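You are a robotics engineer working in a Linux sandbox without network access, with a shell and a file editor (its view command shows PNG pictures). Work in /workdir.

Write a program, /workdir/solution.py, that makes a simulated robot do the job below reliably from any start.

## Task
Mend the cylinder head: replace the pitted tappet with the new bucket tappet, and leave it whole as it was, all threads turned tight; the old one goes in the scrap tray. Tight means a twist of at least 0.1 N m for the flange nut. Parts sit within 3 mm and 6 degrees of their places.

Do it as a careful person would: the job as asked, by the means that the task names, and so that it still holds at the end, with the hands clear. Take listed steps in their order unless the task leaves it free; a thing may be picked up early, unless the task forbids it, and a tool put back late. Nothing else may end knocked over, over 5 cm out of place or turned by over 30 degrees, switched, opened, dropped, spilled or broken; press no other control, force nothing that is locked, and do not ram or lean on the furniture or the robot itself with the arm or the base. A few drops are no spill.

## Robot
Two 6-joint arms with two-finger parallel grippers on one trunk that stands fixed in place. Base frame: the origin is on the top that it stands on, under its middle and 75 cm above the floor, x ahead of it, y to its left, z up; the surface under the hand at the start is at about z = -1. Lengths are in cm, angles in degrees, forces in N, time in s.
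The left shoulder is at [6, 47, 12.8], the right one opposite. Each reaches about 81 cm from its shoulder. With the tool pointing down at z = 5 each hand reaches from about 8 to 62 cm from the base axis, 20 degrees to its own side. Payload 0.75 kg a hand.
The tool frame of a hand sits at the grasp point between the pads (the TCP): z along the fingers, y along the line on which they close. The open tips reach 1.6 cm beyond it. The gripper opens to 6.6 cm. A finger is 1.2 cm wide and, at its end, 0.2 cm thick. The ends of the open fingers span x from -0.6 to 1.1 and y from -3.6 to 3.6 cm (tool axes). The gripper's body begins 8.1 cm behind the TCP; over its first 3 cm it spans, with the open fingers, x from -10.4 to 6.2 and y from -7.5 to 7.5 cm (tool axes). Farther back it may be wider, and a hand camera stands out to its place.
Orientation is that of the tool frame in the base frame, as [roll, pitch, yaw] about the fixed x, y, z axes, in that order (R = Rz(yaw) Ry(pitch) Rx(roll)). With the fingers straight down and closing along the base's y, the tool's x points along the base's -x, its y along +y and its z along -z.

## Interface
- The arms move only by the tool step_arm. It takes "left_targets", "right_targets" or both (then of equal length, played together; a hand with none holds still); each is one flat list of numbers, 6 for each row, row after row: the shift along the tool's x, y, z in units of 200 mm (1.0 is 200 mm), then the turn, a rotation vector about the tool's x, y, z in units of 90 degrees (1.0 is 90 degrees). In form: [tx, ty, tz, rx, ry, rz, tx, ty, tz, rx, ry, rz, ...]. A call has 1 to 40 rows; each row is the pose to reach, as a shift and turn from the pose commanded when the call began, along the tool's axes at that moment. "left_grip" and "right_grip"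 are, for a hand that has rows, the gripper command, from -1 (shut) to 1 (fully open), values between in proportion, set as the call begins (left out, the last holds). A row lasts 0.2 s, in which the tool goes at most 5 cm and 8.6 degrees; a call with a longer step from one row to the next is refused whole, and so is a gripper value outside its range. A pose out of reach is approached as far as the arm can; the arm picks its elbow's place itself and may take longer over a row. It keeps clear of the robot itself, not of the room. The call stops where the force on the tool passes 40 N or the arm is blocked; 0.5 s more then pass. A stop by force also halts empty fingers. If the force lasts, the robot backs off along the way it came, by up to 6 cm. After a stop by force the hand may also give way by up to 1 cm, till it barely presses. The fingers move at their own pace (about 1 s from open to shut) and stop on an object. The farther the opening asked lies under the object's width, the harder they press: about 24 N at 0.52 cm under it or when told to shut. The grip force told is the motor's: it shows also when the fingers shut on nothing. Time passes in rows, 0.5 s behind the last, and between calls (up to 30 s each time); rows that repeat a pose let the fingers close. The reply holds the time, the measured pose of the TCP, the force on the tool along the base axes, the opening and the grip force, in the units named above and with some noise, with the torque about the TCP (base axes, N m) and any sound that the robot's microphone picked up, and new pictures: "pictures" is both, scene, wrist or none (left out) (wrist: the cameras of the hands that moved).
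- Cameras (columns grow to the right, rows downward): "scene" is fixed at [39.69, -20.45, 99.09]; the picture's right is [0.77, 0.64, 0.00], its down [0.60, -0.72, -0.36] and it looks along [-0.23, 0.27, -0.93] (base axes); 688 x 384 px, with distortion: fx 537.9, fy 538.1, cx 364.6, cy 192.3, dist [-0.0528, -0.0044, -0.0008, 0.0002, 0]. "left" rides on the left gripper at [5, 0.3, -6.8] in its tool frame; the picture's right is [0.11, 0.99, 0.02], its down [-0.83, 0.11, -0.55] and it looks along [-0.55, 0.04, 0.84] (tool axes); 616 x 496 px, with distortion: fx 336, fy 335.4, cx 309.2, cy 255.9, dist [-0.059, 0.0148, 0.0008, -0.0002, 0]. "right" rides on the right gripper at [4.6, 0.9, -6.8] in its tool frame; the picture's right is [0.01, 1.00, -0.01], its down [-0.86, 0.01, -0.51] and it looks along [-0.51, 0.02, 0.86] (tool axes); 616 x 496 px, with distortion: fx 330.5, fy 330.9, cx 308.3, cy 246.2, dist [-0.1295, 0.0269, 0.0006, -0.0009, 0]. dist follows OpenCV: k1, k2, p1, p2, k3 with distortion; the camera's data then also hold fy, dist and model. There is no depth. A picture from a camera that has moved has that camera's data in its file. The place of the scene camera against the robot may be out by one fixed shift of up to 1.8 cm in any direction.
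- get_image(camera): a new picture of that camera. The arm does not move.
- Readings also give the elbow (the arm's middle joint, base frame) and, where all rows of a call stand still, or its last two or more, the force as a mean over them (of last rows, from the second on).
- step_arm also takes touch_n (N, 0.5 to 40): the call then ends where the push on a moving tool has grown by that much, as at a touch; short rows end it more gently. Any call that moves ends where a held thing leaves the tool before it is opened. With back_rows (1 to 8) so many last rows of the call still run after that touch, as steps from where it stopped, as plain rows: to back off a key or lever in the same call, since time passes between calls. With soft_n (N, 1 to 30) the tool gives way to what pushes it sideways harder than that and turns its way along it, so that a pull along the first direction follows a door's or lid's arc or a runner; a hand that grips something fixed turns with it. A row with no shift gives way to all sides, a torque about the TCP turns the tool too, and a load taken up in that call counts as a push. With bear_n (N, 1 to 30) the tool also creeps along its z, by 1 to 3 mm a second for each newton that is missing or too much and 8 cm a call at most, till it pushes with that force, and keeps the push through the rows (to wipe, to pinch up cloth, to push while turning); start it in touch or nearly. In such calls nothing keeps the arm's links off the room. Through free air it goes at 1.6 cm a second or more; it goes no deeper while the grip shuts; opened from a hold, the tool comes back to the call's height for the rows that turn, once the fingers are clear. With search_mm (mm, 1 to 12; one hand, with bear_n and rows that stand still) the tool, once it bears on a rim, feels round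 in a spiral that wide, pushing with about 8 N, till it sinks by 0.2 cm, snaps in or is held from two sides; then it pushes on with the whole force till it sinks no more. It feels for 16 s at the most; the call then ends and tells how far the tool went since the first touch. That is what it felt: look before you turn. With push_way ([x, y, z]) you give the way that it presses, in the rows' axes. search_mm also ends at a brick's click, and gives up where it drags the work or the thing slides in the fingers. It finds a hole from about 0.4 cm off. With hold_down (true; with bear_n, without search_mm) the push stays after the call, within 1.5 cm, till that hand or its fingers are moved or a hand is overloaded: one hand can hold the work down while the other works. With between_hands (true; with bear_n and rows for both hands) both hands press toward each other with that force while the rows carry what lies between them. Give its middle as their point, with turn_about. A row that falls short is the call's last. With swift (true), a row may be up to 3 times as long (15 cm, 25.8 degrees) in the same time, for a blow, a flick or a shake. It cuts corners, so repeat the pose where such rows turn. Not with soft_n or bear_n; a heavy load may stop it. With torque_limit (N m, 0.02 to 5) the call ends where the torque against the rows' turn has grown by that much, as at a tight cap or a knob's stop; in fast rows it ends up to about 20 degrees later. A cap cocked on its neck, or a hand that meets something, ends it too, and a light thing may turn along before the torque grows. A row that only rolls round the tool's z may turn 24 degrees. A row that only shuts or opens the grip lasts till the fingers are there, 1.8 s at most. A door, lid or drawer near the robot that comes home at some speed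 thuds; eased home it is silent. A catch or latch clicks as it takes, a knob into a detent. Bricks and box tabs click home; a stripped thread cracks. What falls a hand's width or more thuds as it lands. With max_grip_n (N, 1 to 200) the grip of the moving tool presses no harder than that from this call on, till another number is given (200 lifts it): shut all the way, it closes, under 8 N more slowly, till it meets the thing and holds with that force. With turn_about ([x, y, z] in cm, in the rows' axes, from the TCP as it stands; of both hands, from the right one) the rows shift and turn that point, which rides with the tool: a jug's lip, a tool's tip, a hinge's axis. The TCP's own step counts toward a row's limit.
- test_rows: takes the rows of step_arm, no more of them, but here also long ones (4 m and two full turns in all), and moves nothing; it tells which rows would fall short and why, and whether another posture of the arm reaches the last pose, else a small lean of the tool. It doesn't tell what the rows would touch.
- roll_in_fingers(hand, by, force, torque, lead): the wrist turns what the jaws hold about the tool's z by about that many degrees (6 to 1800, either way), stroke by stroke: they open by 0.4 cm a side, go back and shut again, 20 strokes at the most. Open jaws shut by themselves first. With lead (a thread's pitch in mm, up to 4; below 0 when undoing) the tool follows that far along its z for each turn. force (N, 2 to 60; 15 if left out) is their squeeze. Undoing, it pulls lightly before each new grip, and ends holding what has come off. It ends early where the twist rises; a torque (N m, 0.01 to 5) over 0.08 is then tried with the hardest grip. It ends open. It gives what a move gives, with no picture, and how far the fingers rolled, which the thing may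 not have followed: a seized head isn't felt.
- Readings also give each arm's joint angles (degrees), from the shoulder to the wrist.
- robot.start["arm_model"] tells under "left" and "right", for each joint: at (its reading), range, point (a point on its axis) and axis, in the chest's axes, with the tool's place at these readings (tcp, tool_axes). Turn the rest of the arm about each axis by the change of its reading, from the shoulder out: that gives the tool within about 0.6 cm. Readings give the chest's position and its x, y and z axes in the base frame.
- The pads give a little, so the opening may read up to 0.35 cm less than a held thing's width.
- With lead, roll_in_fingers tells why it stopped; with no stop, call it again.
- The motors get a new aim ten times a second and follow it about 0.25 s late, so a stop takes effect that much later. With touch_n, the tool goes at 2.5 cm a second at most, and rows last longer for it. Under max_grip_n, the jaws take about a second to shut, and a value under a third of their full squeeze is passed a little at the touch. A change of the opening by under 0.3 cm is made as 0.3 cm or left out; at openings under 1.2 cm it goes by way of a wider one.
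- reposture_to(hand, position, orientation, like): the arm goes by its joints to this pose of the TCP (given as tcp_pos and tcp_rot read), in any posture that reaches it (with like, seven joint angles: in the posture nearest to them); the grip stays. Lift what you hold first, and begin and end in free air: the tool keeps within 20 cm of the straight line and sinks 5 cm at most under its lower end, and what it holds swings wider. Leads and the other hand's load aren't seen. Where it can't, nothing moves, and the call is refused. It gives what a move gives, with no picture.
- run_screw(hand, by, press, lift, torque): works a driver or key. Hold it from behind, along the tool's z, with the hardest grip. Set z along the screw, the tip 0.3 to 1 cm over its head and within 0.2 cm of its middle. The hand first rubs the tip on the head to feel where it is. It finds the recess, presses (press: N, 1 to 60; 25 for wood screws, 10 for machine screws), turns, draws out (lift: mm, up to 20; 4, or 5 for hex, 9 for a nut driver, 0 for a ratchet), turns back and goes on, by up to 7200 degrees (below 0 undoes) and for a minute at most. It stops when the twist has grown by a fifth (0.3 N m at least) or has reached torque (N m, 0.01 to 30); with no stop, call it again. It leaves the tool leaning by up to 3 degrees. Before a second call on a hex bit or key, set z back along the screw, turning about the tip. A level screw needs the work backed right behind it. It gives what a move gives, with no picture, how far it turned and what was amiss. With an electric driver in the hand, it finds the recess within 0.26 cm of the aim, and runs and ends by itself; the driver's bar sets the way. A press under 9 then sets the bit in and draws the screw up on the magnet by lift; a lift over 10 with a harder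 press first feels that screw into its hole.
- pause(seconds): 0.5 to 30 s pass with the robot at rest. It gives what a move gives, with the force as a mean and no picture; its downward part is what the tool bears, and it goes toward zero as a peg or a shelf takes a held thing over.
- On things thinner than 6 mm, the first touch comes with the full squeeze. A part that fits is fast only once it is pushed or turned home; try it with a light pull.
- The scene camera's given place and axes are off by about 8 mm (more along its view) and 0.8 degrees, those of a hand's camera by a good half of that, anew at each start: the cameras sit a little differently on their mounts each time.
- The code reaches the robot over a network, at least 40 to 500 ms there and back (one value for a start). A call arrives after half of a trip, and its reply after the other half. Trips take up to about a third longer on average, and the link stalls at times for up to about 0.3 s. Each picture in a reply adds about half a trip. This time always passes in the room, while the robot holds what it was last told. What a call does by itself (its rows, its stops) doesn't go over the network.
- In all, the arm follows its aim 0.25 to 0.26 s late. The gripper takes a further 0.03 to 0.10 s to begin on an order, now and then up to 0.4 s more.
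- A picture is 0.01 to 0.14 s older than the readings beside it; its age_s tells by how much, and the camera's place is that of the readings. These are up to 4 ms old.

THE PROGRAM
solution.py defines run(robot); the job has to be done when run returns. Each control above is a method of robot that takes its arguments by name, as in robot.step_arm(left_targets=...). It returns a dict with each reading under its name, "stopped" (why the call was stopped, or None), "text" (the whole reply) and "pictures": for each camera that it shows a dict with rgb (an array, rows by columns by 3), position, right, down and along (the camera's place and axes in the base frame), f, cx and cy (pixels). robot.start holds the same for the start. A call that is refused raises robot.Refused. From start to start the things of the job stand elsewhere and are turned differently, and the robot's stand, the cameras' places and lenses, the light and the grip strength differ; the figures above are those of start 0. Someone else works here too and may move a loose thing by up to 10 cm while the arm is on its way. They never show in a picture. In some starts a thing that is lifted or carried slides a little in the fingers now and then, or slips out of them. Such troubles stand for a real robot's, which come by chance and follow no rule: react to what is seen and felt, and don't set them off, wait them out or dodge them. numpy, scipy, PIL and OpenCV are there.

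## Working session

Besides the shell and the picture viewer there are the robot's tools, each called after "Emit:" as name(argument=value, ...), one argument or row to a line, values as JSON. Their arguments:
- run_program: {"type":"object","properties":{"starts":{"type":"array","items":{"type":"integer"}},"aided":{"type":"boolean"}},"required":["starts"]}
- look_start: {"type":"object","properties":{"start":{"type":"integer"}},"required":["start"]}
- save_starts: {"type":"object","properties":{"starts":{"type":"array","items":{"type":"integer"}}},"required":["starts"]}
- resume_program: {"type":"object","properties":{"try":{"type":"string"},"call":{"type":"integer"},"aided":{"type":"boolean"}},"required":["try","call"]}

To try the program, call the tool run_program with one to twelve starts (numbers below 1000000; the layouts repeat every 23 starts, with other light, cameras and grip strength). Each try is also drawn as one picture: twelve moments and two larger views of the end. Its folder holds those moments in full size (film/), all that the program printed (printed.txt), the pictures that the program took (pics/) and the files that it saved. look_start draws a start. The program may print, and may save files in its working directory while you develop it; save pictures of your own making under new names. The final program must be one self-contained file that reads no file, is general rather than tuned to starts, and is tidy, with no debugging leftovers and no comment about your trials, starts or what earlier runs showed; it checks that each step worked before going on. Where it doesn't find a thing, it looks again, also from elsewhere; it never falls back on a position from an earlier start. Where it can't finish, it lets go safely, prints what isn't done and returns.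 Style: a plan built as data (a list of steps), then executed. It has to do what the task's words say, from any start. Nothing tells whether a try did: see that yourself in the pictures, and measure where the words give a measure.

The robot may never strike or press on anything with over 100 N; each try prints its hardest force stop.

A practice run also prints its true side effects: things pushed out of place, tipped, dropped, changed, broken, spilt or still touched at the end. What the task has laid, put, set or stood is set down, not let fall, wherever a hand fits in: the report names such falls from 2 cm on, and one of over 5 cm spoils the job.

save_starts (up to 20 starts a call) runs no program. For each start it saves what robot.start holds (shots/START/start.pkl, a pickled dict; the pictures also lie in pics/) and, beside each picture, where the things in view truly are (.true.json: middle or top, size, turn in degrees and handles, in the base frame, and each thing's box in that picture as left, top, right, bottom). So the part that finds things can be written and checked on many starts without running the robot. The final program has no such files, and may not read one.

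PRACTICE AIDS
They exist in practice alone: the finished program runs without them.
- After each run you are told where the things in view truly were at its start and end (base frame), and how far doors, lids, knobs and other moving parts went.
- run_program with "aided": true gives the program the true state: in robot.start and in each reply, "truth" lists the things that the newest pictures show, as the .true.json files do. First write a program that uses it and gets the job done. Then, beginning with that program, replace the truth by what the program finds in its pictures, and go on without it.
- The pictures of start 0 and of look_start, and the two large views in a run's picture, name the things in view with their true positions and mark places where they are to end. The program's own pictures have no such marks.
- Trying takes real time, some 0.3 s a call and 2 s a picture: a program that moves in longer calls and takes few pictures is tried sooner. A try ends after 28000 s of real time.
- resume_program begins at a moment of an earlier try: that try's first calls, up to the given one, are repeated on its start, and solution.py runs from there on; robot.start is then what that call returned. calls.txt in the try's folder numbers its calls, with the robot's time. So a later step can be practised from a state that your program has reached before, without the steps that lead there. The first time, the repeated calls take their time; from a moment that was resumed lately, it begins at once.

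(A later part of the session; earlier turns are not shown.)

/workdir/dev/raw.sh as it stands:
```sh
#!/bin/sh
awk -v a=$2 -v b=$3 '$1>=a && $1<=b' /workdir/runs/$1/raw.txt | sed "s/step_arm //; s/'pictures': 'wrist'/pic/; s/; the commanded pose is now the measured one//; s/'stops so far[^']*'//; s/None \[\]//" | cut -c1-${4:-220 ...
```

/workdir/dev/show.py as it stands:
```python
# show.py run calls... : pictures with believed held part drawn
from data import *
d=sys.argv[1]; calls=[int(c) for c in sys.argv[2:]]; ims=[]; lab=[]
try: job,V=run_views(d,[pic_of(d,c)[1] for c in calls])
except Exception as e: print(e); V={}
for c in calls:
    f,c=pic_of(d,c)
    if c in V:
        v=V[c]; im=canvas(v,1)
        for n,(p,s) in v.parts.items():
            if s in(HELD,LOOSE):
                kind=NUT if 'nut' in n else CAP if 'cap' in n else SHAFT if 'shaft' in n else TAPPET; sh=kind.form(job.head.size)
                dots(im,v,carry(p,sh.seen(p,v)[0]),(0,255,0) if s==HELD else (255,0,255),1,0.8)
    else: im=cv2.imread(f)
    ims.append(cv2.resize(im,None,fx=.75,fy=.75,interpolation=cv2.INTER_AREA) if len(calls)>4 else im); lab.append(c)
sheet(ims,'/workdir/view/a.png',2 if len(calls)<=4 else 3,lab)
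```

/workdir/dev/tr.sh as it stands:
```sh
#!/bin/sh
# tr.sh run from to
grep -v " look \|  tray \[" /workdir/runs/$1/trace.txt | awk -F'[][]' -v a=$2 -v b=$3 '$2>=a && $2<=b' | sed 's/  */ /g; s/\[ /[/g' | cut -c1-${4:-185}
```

```bash
cd /workdir && sh dev/tr.sh 026_start32 304 345 200; cat dev/draw.py
```

```text
[304] sight camshaft at [43.31 -38.28 1.85] tilt 6.2 ERR [0.1 0.22 -0.11] 0 ttilt 7 score 0.64 moved [0.07 -0.16 0.05]
[304] STEP find the pitted tappet
[304] route right [16.31 -2.22 21.96] -40.0 cost 0.04 top 21.96 27
[305] rust [0. 0.04 0.39 0.04 0. 0. ]
[306] rust [0. 0.04 0.39 0.06 0.05 0.03]
[306] STEP draw the pitted tappet out of its seat
[306] take_out pitted tappet right cost 0.1 yaw 95.95 lean 10.0
[310] hold pitted tappet home [-0.02 -0.06 0.04] tilt 0.5 ERR [-0.02 0.02 0.05] ttilt 0 score 0.65 slid [-0.03 0. -0.04] [-0.14 -0.31 -0.17]
[311] hold pitted tappet home [0.1 -0.09 2.82] tilt 0.7 ERR [-0.03 0.03 -0.03] ttilt 1 score 0.69 slid [0. -0. 0.] [0.39 -0.28 -0.05]
[311] STEP put the pitted tappet in the scrap tray
[311] tray_pose right [20.5 -29.5 0.37] 0.21
[311] route right [19.56 -24.62 17.8 ] 100.0 cost 0.04 top 20.59 17
[312] TROUBLE the pitted tappet slipped out of the fingers
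[312] STEP put the pitted tappet in the scrap tray
[313] seated pitted tappet home [0.37 0.01 0.12] tilt 2.3 ERR [-2.86 3.31 1.55] ttilt 90 score 0.75
[313] fetch pitted tappet right cost 0.03 yaw -69.55 lean 0.0
[313] route right [14.42 -3.37 14.93] -69.55 cost 0.03 top 17.93 34
[314] sight pitted tappet home [-0.33 -0.11 0.1 ] tilt 2.3 ERR [4.1 -2.75 1.52] ttilt 90 score 0.63 moved [-0.19 0.69 -0.01]
[314] route right [14.3 -2.64 12.49] -55.19 cost 0.04 top 17.49 10
[315] SHORT [-0.02 0.01 -1.98] None
[316] SHORT [0.07 -0.01 -1.99] stopped in row 2 (right hand): the force on the tool passed its limit at 57 N (the readings are from after the stop); the commanded pose is now the measured one
[317] TROUBLE the right hand does not get where it should
[317] STEP put the pitted tappet in the scrap tray
[317] fetch pitted tappet right cost 0.08 yaw 94.82 lean 10.0
[317] route right [14.12 -2.26 15. ] 94.82 cost 0.05 top 24.0 38
[318] sight pitted tappet home [0.54 -0.04 0.11] tilt 2.3 ERR [-1.96 3.67 1.97] ttilt 90 score 0.67 moved [0.16 -0.86 0.01]
[318] route right [14.28 -3.12 12.59] 94.63 cost 0.03 top 17.59 8
[319] sight pitted tappet home [0.78 -0.04 0.11] tilt 2.3 ERR [-1.72 3.65 1.95] ttilt 90 score 0.51 moved [0.03 -0.24 0. ]
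[327] opening 0.0
[330] TROUBLE the fingers did not close on the pitted tappet
[330] STEP put the pitted tappet in the scrap tray
[331] seated pitted tappet home [0.35 0.01 0.1 ] tilt 3.4 ERR [-2.82 3.31 1.61] ttilt 90 score 0.81
[331] fetch pitted tappet right cost 0.04 yaw 96.15 lean 5.0
[332] sight pitted tappet home [0.47 -0.05 0.11] tilt 3.4 ERR [-2.29 3.63 1.7 ] ttilt 90 score 0.75 moved [-0.05 -0.12 0.01]
[333] sight pitted tappet home [0.65 -0.1 0.03] tilt 3.4 ERR [-1.98 3.78 1.72] ttilt 90 score 0.56 moved [-0.03 -0.18 -0.08]
[336] opening 0.0
[339] TROUBLE the fingers did not close on the pitted tappet
[339] STEP put the pitted tappet in the scrap tray
[339] route right [14.18 -2.63 17.44] 100.0 cost 0.0 top 17.44 6
[340] seated pitted tappet home [0.39 -0.01 0.24] tilt 3.3 ERR [-2.91 3.43 1.42] ttilt 90 score 0.8
[340] fetch pitted tappet right cost 0.04 yaw 95.95 lean 5.0
[341] sight pitted tappet home [0.49 -0.06 0.23] tilt 3.3 ERR [-2.37 3.71 1.58] ttilt 90 score 0.69 moved [-0.04 -0.11 -0.02]
[341] route right [14.28 -2.98 12.67] 76.85 cost 0.03 top 17.67 11
[342] sight pitted tappet home [0.64 -0.28 0.2 ] tilt 3.3 ERR [-0.79 4.51 1.37] ttilt 90 score 0.52 moved [-0.21 -0.17 -0.02]
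import sys; sys.path.insert(0,'/workdir/dev')
from lib import *
import lib
def canvas(view,k=2):
    return cv2.resize(np.clip(view.colour,0,255).astype(np.uint8)[...,::-1],None,fx=k,fy=k,interpolation=cv2.INTER_CUBIC)
def dots(im,view,pts,col=(0,255,0),k=2,r=1):
    for p in view.project(np.reshape(pts,(-1,3))):
        if view.holds(p): cv2.circle(im,tuple(np.round(((p+.5)*k-.5)*16).astype(int)),int(r*16),col,-1,cv2.LINE_AA,4)
def crop(im,view,pt,w,k=2):
    c=np.round((view.project(pt)+.5)*k).astype(int); pad=cv2.copyMakeBorder(im,w,w,w,w,cv2.BORDER_CONSTANT)
    c=np.clip(c,0,np.array(im.shape[1::-1]))
    return pad[c[1]:c[1]+2*w,c[0]:c[0]+2*w]
def sheet(ims,out,cols,labels=None):
    h=max(i.shape[0] for i in ims);w=max(i.shape[1] for i in ims);rows=-(-len(ims)//cols)
    S=np.zeros((rows*h,cols*w,3),np.uint8)
    for n,i in enumerate(ims):
        if i.ndim==2: i=cv2.cvtColor(i,cv2.COLOR_GRAY2BGR)
        y,x=n//cols*h,n%cols*w; S[y:y+i.shape[0],x:x+i.shape[1]]=i
        if labels: 
            cv2.putText(S,str(labels[n]),(x+3,y+13),0,.42,(0,0,0),3); cv2.putText(S,str(labels[n]),(x+3,y+13),0,.42,(0,255,255),1)
    cv2.imwrite(out,S)
```

```bash
cd /workdir/dev && python3 show.py 026_start32 311 312 313 314 && cd .. && grep -h "seated" runs/02[56]_start*/trace.txt | grep tappet | sed 's/  */ /g' | cut -c1-170
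```

```text
[342] seated new tappet home [0.06 0.04 0.1 ] tilt 0.3 ERR [ 0.15 -0.01 -0.06] ttilt 0 score 0.77
[381] seated new tappet home [ 0.01 -0.02 0. ] tilt 1.3 ERR [ 0.01 -0.01 0.02] ttilt 0 score 0.8
[396] seated new tappet home [-0.09 -0.02 0.2 ] tilt 4.9 score 0.72
[316] seated new tappet home [0.01 0.01 0.05] tilt 0.3 ERR [ 0.06 -0.03 -0.05] ttilt 0 score 0.83
[345] seated new tappet home [0.01 0. 0.3 ] tilt 1.0 ERR [ 0.11 0.03 -0.26] ttilt 0 score 0.71
[360] seated new tappet home [-0. 0.02 -0. ] tilt 0.5 ERR [0.03 0.01 0.02] ttilt 0 score 0.8
[314] seated new tappet home [0.02 0. 0.06] tilt 0.2 ERR [ 0.04 -0. 0. ] ttilt 0 score 0.82
[388] seated new tappet home [-0.12 -0.08 0.19] tilt 0.7 score 0.72
[360] seated new tappet home [0.06 0.04 0.07] tilt 0.9 ERR [-0. -0. -0.03] ttilt 0 score 0.87
[313] seated new tappet home [-0.01 -0.02 -0.13] tilt 1.9 ERR [-0.07 0.03 0.12] ttilt 0 score 0.78
[359] seated new tappet home [ 0. -0. -0.25] tilt 1.7 ERR [-0.13 -0.04 0.31] ttilt 0 score 0.81
[318] seated new tappet home [-0.06 0.02 -0.02] tilt 0.6 ERR [-0.02 -0.03 0.03] ttilt 0 score 0.82
[339] seated new tappet home [0.11 0. 0.03] tilt 1.8 score 0.71
[313] seated pitted tappet home [0.37 0.01 0.12] tilt 2.3 ERR [-2.86 3.31 1.55] ttilt 90 score 0.75
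[331] seated pitted tappet home [0.35 0.01 0.1 ] tilt 3.4 ERR [-2.82 3.31 1.61] ttilt 90 score 0.81
[340] seated pitted tappet home [ 0.39 -0.01 0.24] tilt 3.3 ERR [-2.91 3.43 1.42] ttilt 90 score 0.8
[350] seated pitted tappet home [ 0.24 -0.24 0.17] tilt 3.4 ERR [0.02 4.74 1.49] ttilt 90 score 0.77
[360] seated pitted tappet home [0.4 0. 0.27] tilt 2.2 ERR [-2.89 3.34 1.32] ttilt 90 score 0.8
[372] seated pitted tappet home [ 0.35 -0.11 0.23] tilt 1.3 ERR [-1.71 3.97 1.35] ttilt 90 score 0.78
[407] seated new tappet home [ 0.03 -0.01 -0.26] tilt 2.2 ERR [-0.17 0.03 0.31] ttilt 0 score 0.77
[324] seated new tappet home [-0.01 0.02 -0. ] tilt 1.4 ERR [-0.03 0.03 0.02] ttilt 0 score 0.77
[345] seated new tappet home [ 0.03 -0. -0.05] tilt 2.3 score 0.84
[297] seated new tappet home [-0.03 -0. 0.09] tilt 0.7 ERR [-0.09 0.03 -0.09] ttilt 0 score 0.8
[302] seated new tappet home [0.02 0.01 0.01] tilt 1.5 ERR [-0.05 0.02 0.03] ttilt 0 score 0.89
[389] seated new tappet home [-0.01 0.01 0.01] tilt 1.0 ERR [-0.03 -0. -0.01] ttilt 0 score 0.81
[418] seated new tappet home [0.06 0. 0.03] tilt 0.7 ERR [ 0.04 -0.02 -0.04] ttilt 0 score 0.8
[340] seated new tappet home [-0. -0.02 0.07] tilt 2.2 ERR [ 0.08 0.03 -0.01] ttilt 0 score 0.81
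[346] seated new tappet home [-0.17 -0. 0.28] tilt 3.5 ERR [ 0.18 -0.11 -0.24] ttilt 0 score 0.79
[383] seated new tappet home [-0.11 -0.04 0.12] tilt 3.1 ERR [ 0.11 -0.05 -0.08] ttilt 0 score 0.77
[312] seated new tappet home [-0.01 0.03 0.18] tilt 1.4 ERR [ 0.05 0.08 -0.17] ttilt 0 score 0.74
[355] seated new tappet home [0.03 0.02 0.08] tilt 0.4 ERR [ 0.05 0.04 -0.03] ttilt 0 score 0.83
[311] seated new tappet home [ 0.01 -0.03 0.01] tilt 0.9 ERR [ 0.05 0.06 -0.02] ttilt 0 score 0.82
```

View /workdir/view/a.png

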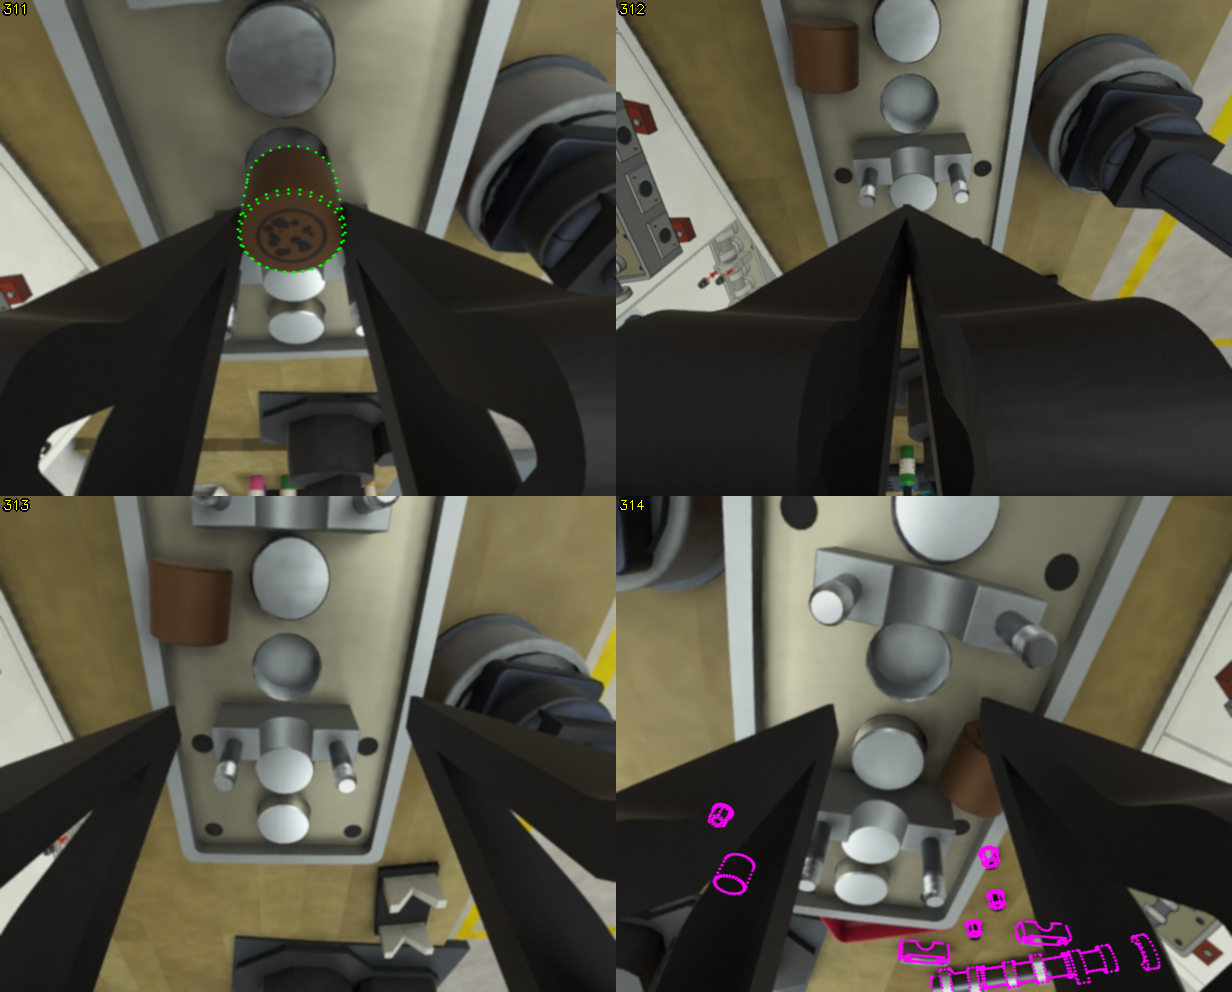

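```bash
cd /workdir && for d in runs/02[1256]_start*; do awk -v d=$(basename $d) '/STEP/{s=$0} /slipped/{print d, s, "=>", $1}' $d/trace.txt; done | cut -c1-150; sh dev/tr.sh 026_start40 335 425 170
```

```text
021_start0 [255] STEP take the first bearing cap off and lay it aside => [263]
021_start0 [325] STEP put the camshaft back => [334]
022_start13 [537] STEP screw the third nut on => [551]
022_start17 [390] STEP fit the new tappet in place of the pitted tappet => [397]
025_start27 [270] STEP take the camshaft off and lay it aside => [280]
025_start29 [327] STEP take the camshaft off and lay it aside => [339]
025_start30 [484] STEP screw the second nut on => [504]
025_start32 [441] STEP put the first bearing cap back => [456]
025_start33 [230] STEP take the first bearing cap off and lay it aside => [236]
025_start33 [355] STEP put the second bearing cap back => [360]
026_start32 [311] STEP put the pitted tappet in the scrap tray => [312]
026_start35 [363] STEP put the second bearing cap back => [370]
026_start36 [271] STEP take the second bearing cap off and lay it aside => [277]
[335] hold pitted tappet home [0.09 -0.03 0.02] tilt 0.7 ERR [0.09 0.01 -0.03] ttilt 0 score 0.72 slid [0.08 0. -0.05] [-0.18 -0.65 0.2 ]
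[336] hold pitted tappet home [0.2 0.07 1.68] tilt 0.9 ERR [0.11 0.02 -0.1 ] ttilt 1 score 0.73 slid [0.03 0. -0.05] [-0.23 0.4 0.06]
[336] STEP put the pitted tappet in the scrap tray
[336] tray_pose left [11. 16.5 0. ] 0.23
[336] route left [10.21 13.73 15.97] -100.0 cost 0.15 top 19.1 16
[337] tray_pose left [11. 16.5 0. ] 0.23
[337] hold pitted tappet at [10.39 14.74 14.18] tilt 25.9 ERR [0.1 0.1 -0.02] ttilt 26 score 0.78 slid [0.01 0. -0.03] [0.32 0.08 -0.05]
[337] tray_pose left [11. 16.5 0. ] 0.23
[337] route left [11.07 16.29 4.3 ] -70.24 cost 0.16 top 15.94 14
[339] press [0.17 -0.19 0.01] [-1.5 4.8 17.4] None
[342] sight pitted tappet at [11.16 16.27 1.25] tilt 0.0 ERR [0.13 0.15 -0.15] ttilt 0 score 0.82 moved [-0.02 -0.03 0.01]
[342] STEP fit the new tappet in place of the pitted tappet
[342] fetch new tappet left cost 0.17 yaw -174.44 lean 16.0
[342] route left [15.94 29.49 7. ] -174.44 cost 0.03 top 10.0 29
[343] sight new tappet at [16.06 29.49 0.85] tilt 0.0 ERR [0.28 -0.04 -0.09] ttilt 0 score 0.77 moved [0.07 0. 0.01]
[344] sight new tappet at [16.03 29.53 0.84] tilt 0.0 ERR [0.26 -0.07 -0.08] ttilt 0 score 0.74 moved [-0.03 0.04 -0.01]
[347] hold new tappet at [16.05 29.54 0.9 ] tilt 0.2 ERR [0.27 -0.07 -0.14] ttilt 0 score 0.77 slid [0.01 0.01 -0.06] [0.37 -0.22 -0.2 ]
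[348] route left [12.88 -8.4 18.44] -93.69 cost 0.15 top 18.44 28
[349] hold new tappet home [0.29 0.01 7.09] tilt 1.4 ERR [0.01 -0.02 -0.07] ttilt 2 score 0.71 slid [0. -0. 0.02] [0.01 0.23 -0.07]
[352] hold new tappet home [0.17 -0.06 2.46] tilt 0.3 ERR [0.15 -0.06 -0.09] ttilt 0 score 0.7 slid [0.01 0. -0.01] [-0.13 0.09 -0.07]
[355] hover new tappet [0.04 -0.01 0.07] 0.4
[356] press [0.07 -0.01 0.65] [2. -7.5 16.2] None
[357] searched [-0.03 -0.06 0.69] stopped in row 2 (left hand): it sank and bears again, or is held from two sides; the commanded pose is now the measured one
[358] press [-0.02 -0.08 0.68] [-3.1 23.2 6.9] None
[359] hold new tappet home [-0.08 0.02 0.74] tilt 5.9 ERR [0.14 -0.04 -0.08] ttilt 6 score 0.78 slid [-0.02 -0. -0.07] [-0.1 7.23 -0.11]
[360] hold new tappet home [0.13 0.04 1.46] tilt 0.8 ERR [0.14 -0.06 -0.1 ] ttilt 1 score 0.82 slid [0.03 0. -0.05] [-0.12 0.2 -0.05]
[362] hover new tappet [0.04 0.05 -0.08] 0.79
[363] press [-0.03 -0. 0.67] [3. -7.4 10.1] None
[364] searched [-0.12 -0.14 1.15] stopped in row 2 (left hand): it sank and bears again, or is held from two sides; the commanded pose is now the measured one
[365] hold new tappet home [0.21 -0.08 1.86] tilt 4.1 ERR [0.08 -0.05 -0.09] ttilt 4 score 0.74 slid [0.22 0.02 -0.38] [0.97 3.62 -0.67]
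[367] hover new tappet [-0. -0.02 0.11] 0.39
[368] press [0.01 -0.02 0.65] [1.9 1.9 21. ] None
[369] searched [-0.01 0.2 0.37] stopped in row 2 (left hand): it sank and bears again, or is held from two sides; the commanded pose is now the measured one
[370] press [-0. 0.15 0.35] [-4.5 25.1 8. ] None
[371] hold new tappet home [0.15 0.03 0.42] tilt 1.8 ERR [0.11 -0.04 -0.06] ttilt 1 score 0.83 slid [-0.03 -0.01 -0.06] [-0.76 -1.27 0.22]
[372] hold new tappet home [0.23 0.02 1.48] tilt 1.3 ERR [0.13 -0.03 -0.13] ttilt 2 score 0.75 slid [0.02 0. -0.04] [-0.18 0.34 -0.04]
[378] hover new tappet [-0.03 -0. -0.02] 0.54
[379] press [-0.06 -0.03 0.65] [1.7 -1.8 17.4] None
[380] searched [0.07 0.21 0.42] stopped in row 2 (left hand): it sank and bears again, or is held from two sides; the commanded pose is now the measured one
[381] press [0.05 0.16 0.43] [-2.4 22.2 12.8] None
[382] hold new tappet home [0.12 -0.03 0.42] tilt 1.1 ERR [0.1 -0. -0.05] ttilt 0 score 0.82 slid [-0.01 -0. 0. ] [0.01 -0.55 -0.14]
[383] hold new tappet home [0.11 -0.01 1.7 ] tilt 1.0 ERR [0.1 -0.01 -0.13] ttilt 1 score 0.77 slid [0.03 0. -0.05] [-0.12 0.61 -0.02]
[384] hover new tappet [-0.04 0.02 0.07] 0.82
[385] press [0.06 -0.03 0.63] [-0.9 3.2 22.6] None
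[386] searched [0.04 0.11 0.45] stopped in row 2 (left hand): it sank and bears again, or is held from two sides; the commanded pose is now the measured one
[387] press [0.04 0.12 0.45] [1.7 5.5 23.2] None
[388] hold new tappet home [0.09 -0.02 0.47] tilt 1.1 ERR [0.09 -0.01 -0.1 ] ttilt 2 score 0.8 slid [-0.03 -0.01 -0.01] [-0.19 1.56 0.05]
[389] free_place new tappet [24. 15. 2.06] 161.51 tilt 0.0 room 4.59 cost 0.13
[389] route left [23.97 14.63 8.44] -94.44 cost 0.07 top 19.44 22
[390] hold new tappet at [23.84 14.93 7.03] tilt 0.7 ERR [0.11 0.16 -0.16] ttilt 0 score 0.81 slid [0.02 0. -0.02] [-0.01 0.2 -0.03]
[392] press [-0.04 -0.26 0.07] [2.3 0.8 13.9] None
[395] sight new tappet at [23.99 14.55 0.89] tilt 0.0 ERR [0.06 0.11 -0.09] ttilt 0 score 0.71 moved [0.03 -0.17 -0.01]
[395] TROUBLE the new tappet does not sit in its place
[395] STEP fit the new tappet in place of the pitted tappet
[395] fetch new tappet left cost 0.17 yaw -94.17 lean 16.0
[395] route left [23.98 14.51 7.05] -94.17 cost 0.0 top 7.05 7
[396] sight new tappet at [23.94 14.55 0.9 ] tilt 0.0 ERR [0.06 0.07 -0.08] ttilt 0 score 0.76 moved [-0.04 -0.01 0.01]
[397] sight new tappet at [23.95 14.54 0.91] tilt 0.0 ERR [0.06 0.07 -0.09] ttilt 0 score 0.71 moved [0.01 -0.01 0.01]
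[400] hold new tappet at [23.96 14.55 0.9 ] tilt 0.4 ERR [0.17 0.06 -0.11] ttilt 0 score 0.71 slid [0.02 0.01 0. ] [-0.16 -0.35 -0.01]
[401] route left [12.89 -8.51 18.38] -93.77 cost 0.14 top 18.38 20
[402] hold new tappet home [0.3 -0.04 7.66] tilt 1.1 ERR [0.01 -0.06 -0.05] ttilt 1 score 0.73 slid [0.01 0. -0.01] [0.03 0.2 -0.04]
[403] hold new tappet home [0.12 0.03 1.32] tilt 0.8 ERR [0.13 0.05 -0.13] ttilt 1 score 0.8 slid [0.01 0. -0.02] [0.08 0.02 -0.05]
[404] hover new tappet [-0.05 0.04 -0.19] 0.4
[405] press [-0.04 -0.05 0.67] [1.8 -2.8 20.6] None
[406] searched [-0. -0.23 0.46] stopped in row 2 (left hand): it sank and bears again, or is held from two sides; the commanded pose is now the measured one
[407] press [0.01 -0.25 0.42] [-3.3 18.8 4.7] None
[408] hold new tappet home [-0.08 -0.02 0.64] tilt 5.0 ERR [0.12 -0.02 -0.06] ttilt 6 score 0.8 slid [0.1 -0. -0.28] [0.76 6.19 -0.49]
[409] hold new tappet home [0.19 0.04 1.58] tilt 0.8 ERR [0.1 0.04 -0.1 ] ttilt 1 score 0.81 slid [0.03 0. -0.05] [-0.09 0.05 -0.07]
[411] hover new tappet [0.01 -0.05 0.24] 0.36
[412] press [0.07 -0.06 0.69] [-0.1 1.8 21.1] None
[413] searched [0.01 0.07 0.28] stopped in row 2 (left hand): it sank and bears again, or is held from two sides; the commanded pose is now the measured one
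[414] press [0.01 0.07 0.29] [-2.9 20.1 13. ] None
[415] hold new tappet home [0.05 -0.01 0.29] tilt 1.6 ERR [0.09 -0.03 -0.01] ttilt 2 score 0.81 slid [-0.02 0. -0.01] [0.38 2.1 -0.31]
[418] seated new tappet home [0.06 0. 0.03] tilt 0.7 ERR [0.04 -0.02 -0.04] ttilt 0 score 0.8
[418] STEP put the camshaft back
[418] fetch camshaft right cost 0.24 yaw 85.54 lean 5.0
[418] route left [24. 36. 28.] 0.0 cost 0.02 top 28.0 26
[419] route right [31.92 -10.76 5.77] 85.54 cost 0.24 top 28.04 25
[420] sight camshaft at [31.76 -12.51 1.33] tilt 7.5 ERR [0.22 0. 0.01] 0 ttilt 7 score 0.63 moved [-0.03 -0.01 -0.02]
[421] sight camshaft at [31.76 -12.51 1.32] tilt 7.7 ERR [0.22 0. 0.03] 0 ttilt 7 score 0.64 moved [0. -0. -0.01]
```

```bash
cd /workdir && cat dev/exp12.py; sh dev/tr.sh 026_start42 336 362 170; sh dev/tr.sh 026_start44 312 328 170; sh dev/raw.sh 026_start32 742 747 200;  sh dev/tr.sh 026_start32 740 750 170; sh dev/raw.sh 026_start40 486 490 200; sh dev/tr.sh 026_start40 484 492 170
```

```text
# development only: let parts fall on purpose to exercise finding and righting them
def _exp(robot):
    job=Repair(robot); trace_job(job)
    rng=np.random.default_rng(int(abs(robot.start['right_tcp_pos'][0])*1000))
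    def do(title,action,*names):
        m=perform(job,Step(title,action,names),4)
        if m: trace('GAVE UP',m); job.break_off()
        return not m
    def drop(name,deck):
        part=job.parts[name]
        if part.state!=LOOSE or fallen(part.pose): return
        def go(job,name):
            part=job.locate(name); arm=job.take_anyhow(part,job.nearest_arm(part.position)); y=job.head.local(arm.base)
            if deck: p=job.head.at(np.sign(y[0])*rng.uniform(6,10),rng.choice([-3.3,3.3]),8)
            else:
                p=job.free_place(arm,arm)[:3,3]+rng.uniform(4,9)*UP
            ys=np.array([frame(p,down(w,l)) for w in range(0,360,30) for l in (-30,30)])
            job.travel(arm,ys[job.cheapest(arm,ys,OPEN,rng.uniform(0,.1,len(ys)),1.0)[1]]); arm.load=None; part.state=LOST
            arm.stay(3,grip=OPEN,look=True); job.look(arm); trace('DROPPED',name,truth(arm.reply,_tn(name),part.position-6*UP))
        if do('drop {}',go,name) and do('recover {}',Repair.locate,name):
            trace('RESULT',name,part.position,truth(job.busy.reply,_tn(name),part.position))
    do('survey',Repair.survey); do('find',Repair.find_spare,'new tappet')
    k=int(rng.integers(2)); names=NUTS[2*k:2*k+2]+CAPS[k:k+1]
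    for n in names: do('off {}',Repair.take_off,n)
    for n,deck in ((names[0],0),(names[2],0),(names[1],0),(names[2],0),('new tappet',0),(names[0],1),(names[1],1),('new tappet',0)): drop(n,deck)
    job.break_off()
_run=_exp
[336] hold new tappet home [0.4 -0.01 7.89] tilt 0.8 ERR [0.09 0.01 0.05] ttilt 1 score 0.76 slid [0.01 0.01 -0.02] [0.26 0.08 0.04]
[337] hold new tappet home [0.17 0.18 1.85] tilt 0.4 ERR [0.05 -0.03 -0.02] ttilt 0 score 0.71 slid [0. -0.01 -0.01] [0.17 -0.1 -0.06]
[340] hover new tappet [0.02 0.04 -0. ] 0.35
[341] press [-0.06 -0.01 -0.31] [1.2 4.1 6.4] None
[342] press [-0.03 0.05 0.05] [1.4 4.4 19.1] None
[343] hold new tappet home [-0.09 -0.01 0.03] tilt 3.1 ERR [0.03 -0.06 0. ] ttilt 0 score 0.73 slid [0.03 0. 0.02] [0.44 -3.2 0.07]
[346] seated new tappet home [-0.17 -0. 0.28] tilt 3.5 ERR [0.18 -0.11 -0.24] ttilt 0 score 0.79
[346] TROUBLE the new tappet does not sit in its place
[346] STEP fit the new tappet in place of the pitted tappet
[346] take_out new tappet right cost 0.07 yaw -80.76 lean 5.64
[350] hold new tappet home [-0.16 0.05 0.2 ] tilt 3.4 ERR [0.16 -0.07 -0.15] ttilt 0 score 0.69 slid [-0.01 -0. 0.08] [-0.3 -0.03 -0.06]
[351] hold new tappet home [0.06 -0.08 2.5 ] tilt 1.1 ERR [0.04 -0.01 0.03] ttilt 1 score 0.69 slid [-0.12 -0.02 0.1 ] [-3.19 1.62 -0.28]
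[352] hold new tappet home [0.16 -0.08 1.94] tilt 0.1 ERR [0.02 0. -0.01] ttilt 0 score 0.72 slid [-0.01 0. 0.03] [-0.14 0.08 -0.03]
[355] hover new tappet [0.05 0.02 0.05] 0.64
[356] press [-0.01 0.02 0.29] [0.1 -2.6 21.6] None
[357] searched [0.06 -0.18 0.72] None
[358] press [0.05 -0.18 0.72] [-0.4 -2. 15.3] None
[359] hold new tappet home [0.37 0.04 0.97] tilt 11.5 ERR [0.06 0. 0.04] ttilt 12 score 0.73 slid [-0.19 0. -0.26] [2.29 9.97 0.11]
[359] route right [17.86 -10.99 17.92] -80.71 cost 0.08 top 18.03 9
[360] hold new tappet home [0.68 -0.26 7.95] tilt 1.3 ERR [0.1 0.02 -0.03] ttilt 2 score 0.8 slid [0. 0. -0.02] [0.05 1.39 0.08]
[360] TROUBLE the new tappet has turned in the fingers
[360] STEP fit the new tappet in place of the pitted tappet
[360] free_place new tappet [6. -17. 2.01] -51.27 tilt 0.0 room 2.23 cost 0.18
[360] route right [5.96 -16.9 8.7 ] -51.02 cost 0.05 top 17.98 10
[361] hold new tappet at [6.14 -16.84 6.97] tilt 0.7 ERR [0.01 0.02 0.01] ttilt 1 score 0.68 slid [-0. 0. 0.] [-0.09 -0.01 0.05]
[314] hold camshaft home [0.07 0.01 -0.02] tilt 0.4 ERR [-0.08 0.01 0.04] 0 ttilt 0 score 0.68 slid [0.07 -0.01 0.02] [0.35 0.04 -0.1 ]
[315] hold camshaft home [0.16 -0.04 1.67] tilt 8.8 ERR [0.01 0.06 -0.02] 0 ttilt 9 score 0.67 slid [0.04 0. -0.04] [1.67 7.56 0.06]
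[315] free_place camshaft [36. -31. 0.68] -116.59 tilt 0.0 room 3.34 cost 0.2
[315] route right [36.07 -30.89 7.27] 63.48 cost 0.12 top 20.27 34
[316] hold camshaft at [36.3 -29.53 6.43] tilt 1.4 ERR [-0.01 -0.16 -0.11] 0 ttilt 1 score 0.65 slid [0. 0. -0.01] [0.59 0.45 -0.2 ]
[318] press [-0.05 0.14 -0.24] [1.6 0.9 1.2] None
[319] press [0.06 0.15 -0.03] [3.3 2.3 9.4] None
[322] sight camshaft at [36.8 -29.68 0.83] tilt 7.9 ERR [-0.04 -0.14 0. ] 0 ttilt 7 score 0.46 moved [0.03 -0.19 0.33]
[322] TROUBLE the camshaft does not stand where it was put
[322] STEP take the camshaft off and lay it aside
[323] candidate camshaft 0.16 [36.06 -31.15 -0.85] 0.0
[323] candidate camshaft 0.09 [32.76 -38.65 -0.85] 0.0
[323] candidate camshaft 0.01 [33.96 -35.35 -0.85] 0.0
[324] recognise camshaft at [36.77 -29.66 0.87] tilt 7.5 ERR [-0.01 -0.11 -0.04] 0 ttilt 7 scores [(7, 0.58), (7, 0.59)]
[325] verdict camshaft at [36.81 -29.69 0.96] tilt 6.8 ERR [-0.04 -0.16 -0.12] 0 ttilt 7 scores [(7, 194, 0.61), (7, 207, 0.62)]
[327] STEP find the pitted tappet
[327] route right [14.18 1.38 20.54] -60.0 cost 0.02 top 20.54 34
[328] rust [0.02 0.05 0.01 0.01 0.39 0. ]
742 right {pic} 1777.8 [17.52, -7.4, 15.82] [179.7, 1.9, -113.1] [-2.7, -11.1, -5.9] [0.32, -0.04, 0.04] 1.18 30.8 
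743 right {} 1779.5 [17.55, -7.47, 15.72] [179.4, 1.8, -113.1] [4.0, 14.5, 3.9] [-0.33, 0.03, -0.04] 1.15 30.9 
744 right {} 1780.6 [17.57, -7.43, 16.24] [179.5, 2.3, -113.1] [0.8, -1.1, -8.4] [0.26, 0.04, 0.04] 1.15 31.4 
745 right {} 1782.9 [17.53, -7.5, 15.78] [179.2, 2.4, -113.2] [0.3, -1.9, -1.3] [0.08, 0.08, 0.02] 1.15 30.6 stopped in row 8 (right hand): the force on the tool passed its limit at 40 N (the readings
746 right {} 1785.9 [17.52, -7.54, 15.74] [178.4, -1.6, 127.4] [0.9, 2.6, 2.6] [0.24, -0.15, 0.06] 1.15 31.0 
747 right {} 1787.4 [17.51, -7.54, 15.75] [178.6, -1.4, 126.9] [-2.9, -12.3, -18.0] [0.52, -0.16, 0.0] 1.15 31.4 
[740] hover fourth nut [-0.02 0.03 -0. ] 0.64
[741] press [0.05 0.12 -0.22] [-0.3 7.8 19.5] None
[742] hold fourth nut home [-0.01 0. 0.95] tilt 0.8 ERR [-0.02 0.05 0.13] -1 ttilt 1 score 0.59 slid [0.08 0. -0.04] [0.51 0. -0.04]
[744] hover fourth nut [0.05 -0.02 -0.02] 0.35
[745] press [0.01 -0.07 -0.06] [0.3 -1.9 -1.3] stopped in row 8 (right hand): the force on the tool passed its limit at 40 N (the readings are from after the stop); the c
[747] lift test 0.45 0.01 0.71 -18.0
[750] stroke False [0.09 -0.03 0.08] rise 0.63 turned -119.24 open 1.15 T 0.01 
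486 right {pic} 1205.1 [14.31, -10.16, 17.16] [176.9, 1.9, -123.8] [-3.2, -13.5, -6.4] [0.31, -0.11, -0.01] 1.12 32.6 
487 right {pic} 1206.7 [14.15, -10.06, 16.49] [176.6, 2.3, -124.5] [2.7, 2.7, 6.1] [-0.32, 0.04, 0.07] 1.12 32.8 
488 right {} 1209.4 [14.24, -10.12, 15.99] [176.7, 2.6, -124.6] [0.6, 0.7, -0.1] [0.07, 0.12, 0.01] 1.12 32.9 stopped in row 7 (right hand): the force on the tool passed its limit at 40 N (the reading
489 right {} 1212.4 [14.21, -10.2, 15.95] [179.5, -4.0, 116.1] [-1.0, -2.1, 0.4] [0.22, -0.1, 0.02] 1.12 33.0 
490 right {} 1214.0 [14.22, -10.24, 16.2] [179.7, -3.8, 115.9] [-1.7, -8.2, -6.8] [0.31, -0.02, 0.0] 1.12 33.2 
[484] hold first nut at [24.16 -24.83 0.14] tilt 0.7 ERR [0.1 0.04 0. ] 0 ttilt 0 score 0.62 slid [0.01 -0.01 -0.02] [-0.01 0.65 -0.11]
[485] route right [14.81 -11.09 17.07] 56.19 cost 0.04 top 17.07 14
[486] hold first nut home [-0.07 -0.14 2.12] tilt 0.9 ERR [0.02 -0.07 0.03] 0 ttilt 1 score 0.59 slid [0.01 -0. -0.02] [0. 0.18 -0.33]
[487] hold first nut home [0.01 0.04 1.43] tilt 0.3 ERR [0.07 -0.01 0.02] 1 ttilt 1 score 0.58 slid [-0. 0. 0.] [-0.17 -0.03 -0.45]
[487] hover first nut [-0.04 0.01 0.06] 0.5
[488] press [0.04 -0.04 -0.03] [0.6 0.7 -0.1] stopped in row 7 (right hand): the force on the tool passed its limit at 40 N (the readings are from after the stop); the co
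[490] lift test 0.45 0.25 0.71 -6.8
[491] lift test 0.9 0.65 0.71 -6.9
[492] lift test 1.35 1.03 0.71 -9.7
[492] route right [14.82 -11.08 17.06] 56.19 cost 0.01 top 18.15 25
```

```bash
cd /workdir && for d in runs/02[256]_start*; do echo -n "$(basename $d | sed 's/_start/:/') "; awk '/STEP/{on=($0~/fit the new/)} on && /fetch new/{printf "[%s %s] ", substr($5,1,1), $NF} on&&/hover/{printf "H "} on&&/ press /{s=$0; sub(/.*press \[/,"",s); sub(/\].*/,"",s); n=split(s,a," "); printf "p%s ",a[n]} on&&/searched/{s=$0; sub(/.*searched \[/,"",s); sub(/\].*/,"",s); n=split(s,a," "); printf "S%s ",a[n]} on&&/seated/{printf "OK "} on&&/TROUBLE/{printf "T "}' $d/trace.txt; echo; done
```

```text
022:1 [r 0.0] H p-0.58 p-0.07 OK 
022:12 [l 10.0] H p-0.6 p-0.06 OK 
022:13 [r 0.0] H p-0.44 p0.06 OK 
022:14 [r 10.0] H p-0.23 p0.05 OK 
022:15 [r 10.0] T p-0.01 [r 10.0] H p0.37 S0.01 p0.01 OK 
022:16 [r 16.0] H p0.36 S-0.21 OK 
022:17 [l 16.0] T T T T T 
022:18 [l 5.0] H p-0.42 p-0.02 OK 
022:19 [r 5.0] H p-0.68 p0.04 OK T H p-0.26 p0.02 OK 
022:20 [r 10.0] H p-0.34 p0.11 OK 
022:21 [r 10.0] H p0.26 S0.13 p-0.09 OK 
022:22 [r 10.0] H p0.38 S-0.04 OK 
025:23 [l 0.0] H p-0.32 p0.09 OK 
025:24 [r 0.0] H p-0.03 p-0.44 p-0.2 OK 
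025:25 [r 16.0] H p-0.17 p0.08 OK 
025:26 [r 10.0] H p-0.5 p0.04 OK 
025:27 [r 5.0] H p0.21 S0.56 p0.54 T p-0.1 [r 16.0] H p-0.33 p0.1 OK T H p-0.34 p-0.03 OK 
025:28 [r 10.0] H p-0.3 p0.04 OK 
025:29 [r 0.0] H p-0.5 p0.05 OK 
025:30 [l 10.0] H p0.14 S-0.04 OK 
025:31 [l 24.0] H p-0.56 p-0.11 OK 
025:32 [r 16.0] H p0.21 S-0.29 OK 
025:33 [r 0.0] H p0.49 S0.03 p0.04 OK 
025:34 [l 0.0] H p-0.16 p0.04 OK 
026:32 [r 16.0] H p0.25 S0.44 p-0.23 OK 
026:35 [l 10.0] H p-0.22 p-0.04 OK 
026:36 [r 0.0] H p0.47 S-0.1 OK 
026:37 [r 10.0] H p-0.37 p-0.05 OK 
026:38 [r 10.0] H p0.44 S-0.1 OK 
026:39 [r 16.0] H p-0.36 p0.02 OK 
026:40 [l 16.0] H p0.65 S0.69 p0.68 H p0.67 S1.15 H p0.65 S0.37 p0.35 H p0.65 S0.42 p0.43 H p0.63 S0.45 p0.45 p0.07 T [l 16.0] H p0.67 S0.46 p0.42 H p0.69 S0.28 p0.29 OK 
026:41 [l 5.0] H p-0.26 p0.02 OK 
026:42 [r 5.0] H p-0.31 p0.05 OK T H p0.29 S0.72 p0.72 T p0.03 [r 5.0] H p-0.44 p0.06 OK 
026:43 [r 24.0] H p-0.21 p0.1 OK 
026:44 [r 10.0] H p-0.39 p-0.02 OK 
026:45 [r 10.0] H p0.49 S-0.16 OK 
```

```bash
cd /workdir && for d in runs/02[56]_start*; do echo -n "$(basename $d | sed 's/_start/:/') "; awk '/STEP/{on=($0~/ back$/); if(on) printf "| "} on&&/hover/{printf "H "} on&&/ press /{s=$0; sub(/.*press \[/,"",s); sub(/\].*/,"",s); n=split(s,a," "); printf "%.1f ",a[n]} on&&/searched/{s=$0; sub(/.*searched \[/,"",s); sub(/\].*/,"",s); n=split(s,a," "); printf "S%.1f ",a[n]} on&&/TROUBLE/{printf "T "}' $d/trace.txt; echo; done | sed 's/0\././g'
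```

```text
025:23 | H -.2 .1 | H -.4 -.5 -.4 -.0 | H -.1 -.4 .1 .2 
025:24 | H -.3 -.1 | H -.5 -.3 .0 | H -.5 -.5 -.0 
025:25 | H -.2 .1 | H -.3 -.4 -.3 .1 | H -.9 -.5 .0 
025:26 | H -.1 .1 | H -.6 -.6 -.0 | H -.2 -.3 -.6 -.1 
025:27 | H -.3 .0 | H -.3 -.4 -.5 -.1 | T | H -.3 -.3 -.3 -.0 
025:28 | H -.3 -.0 | H -.3 -.2 -.3 .0 | H -.2 -.1 .1 .1 
025:29 | H .2 S.0 .0 | T | H -.3 -.2 -.0 | H -.9 -.3 .0 
025:30 | H -.2 .1 | H -.5 -.5 -.0 | H -.4 -.3 .0 
025:31 | H -.4 .0 | H -.4 -.2 -.5 -.0 | H -.3 .1 -.2 -.0 
025:32 | T | H -.4 .0 | T | .1 T | .1 T | .0 T | -.1 T | T | .1 T | .1 H -.1 -.5 -.4 -.1 | T | -.2 T | -.1 T | -.2 T | -.1 T | -.2 T | -.1 T | -.1 T -.0 
025:33 | H -.3 -.0 | H -.3 -.4 -.2 -.0 | T | H -.7 -.3 -.0 
025:34 | H -.3 .1 | H -.3 -.8 -.0 | H -.2 -.4 -.4 .0 
026:32 | H -.1 .1 | H -.6 .0 .0 | H -.4 -.4 -.0 
026:35 | H -.3 .0 | H -.8 -.5 -.0 | T | H -.0 -.4 -.3 -.0 
026:36 | H .1 S-.0 | H -.6 -.3 -.1 | H -.2 -.4 -.3 .0 
026:37 | H -.4 -.2 | H -.5 -.2 -.1 | H -.2 -.2 -.2 .0 
026:38 | H -.4 .0 | H -.3 -.6 -.3 -.0 | T | .0 H -.5 -.6 .0 
026:39 | H -.1 .1 | H -.3 -.2 -.3 -.0 | H -.5 -.5 -.0 
026:40 | H -.3 .0 | H -.3 -.4 -.3 .0 | H -.1 .0 -.2 -.0 
026:41 | H -.2 .1 | H -.6 -.3 .0 | H -.4 -.2 -.5 .0 
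026:42 | H -.3 .0 | H -.1 -.1 -.3 .0 | H -.2 -.1 -.1 -.0 
026:43 | H -.3 -.0 | H -.2 -.5 -.2 -.0 | H -.4 -.3 -.2 -.1 
026:44 | H -.1 .0 | H -.6 -.5 -.1 | H -.5 -.4 -.0 
026:45 | H -.3 .0 | H -.3 -.3 -.3 .0 | H -.6 -.5 -.0 
```

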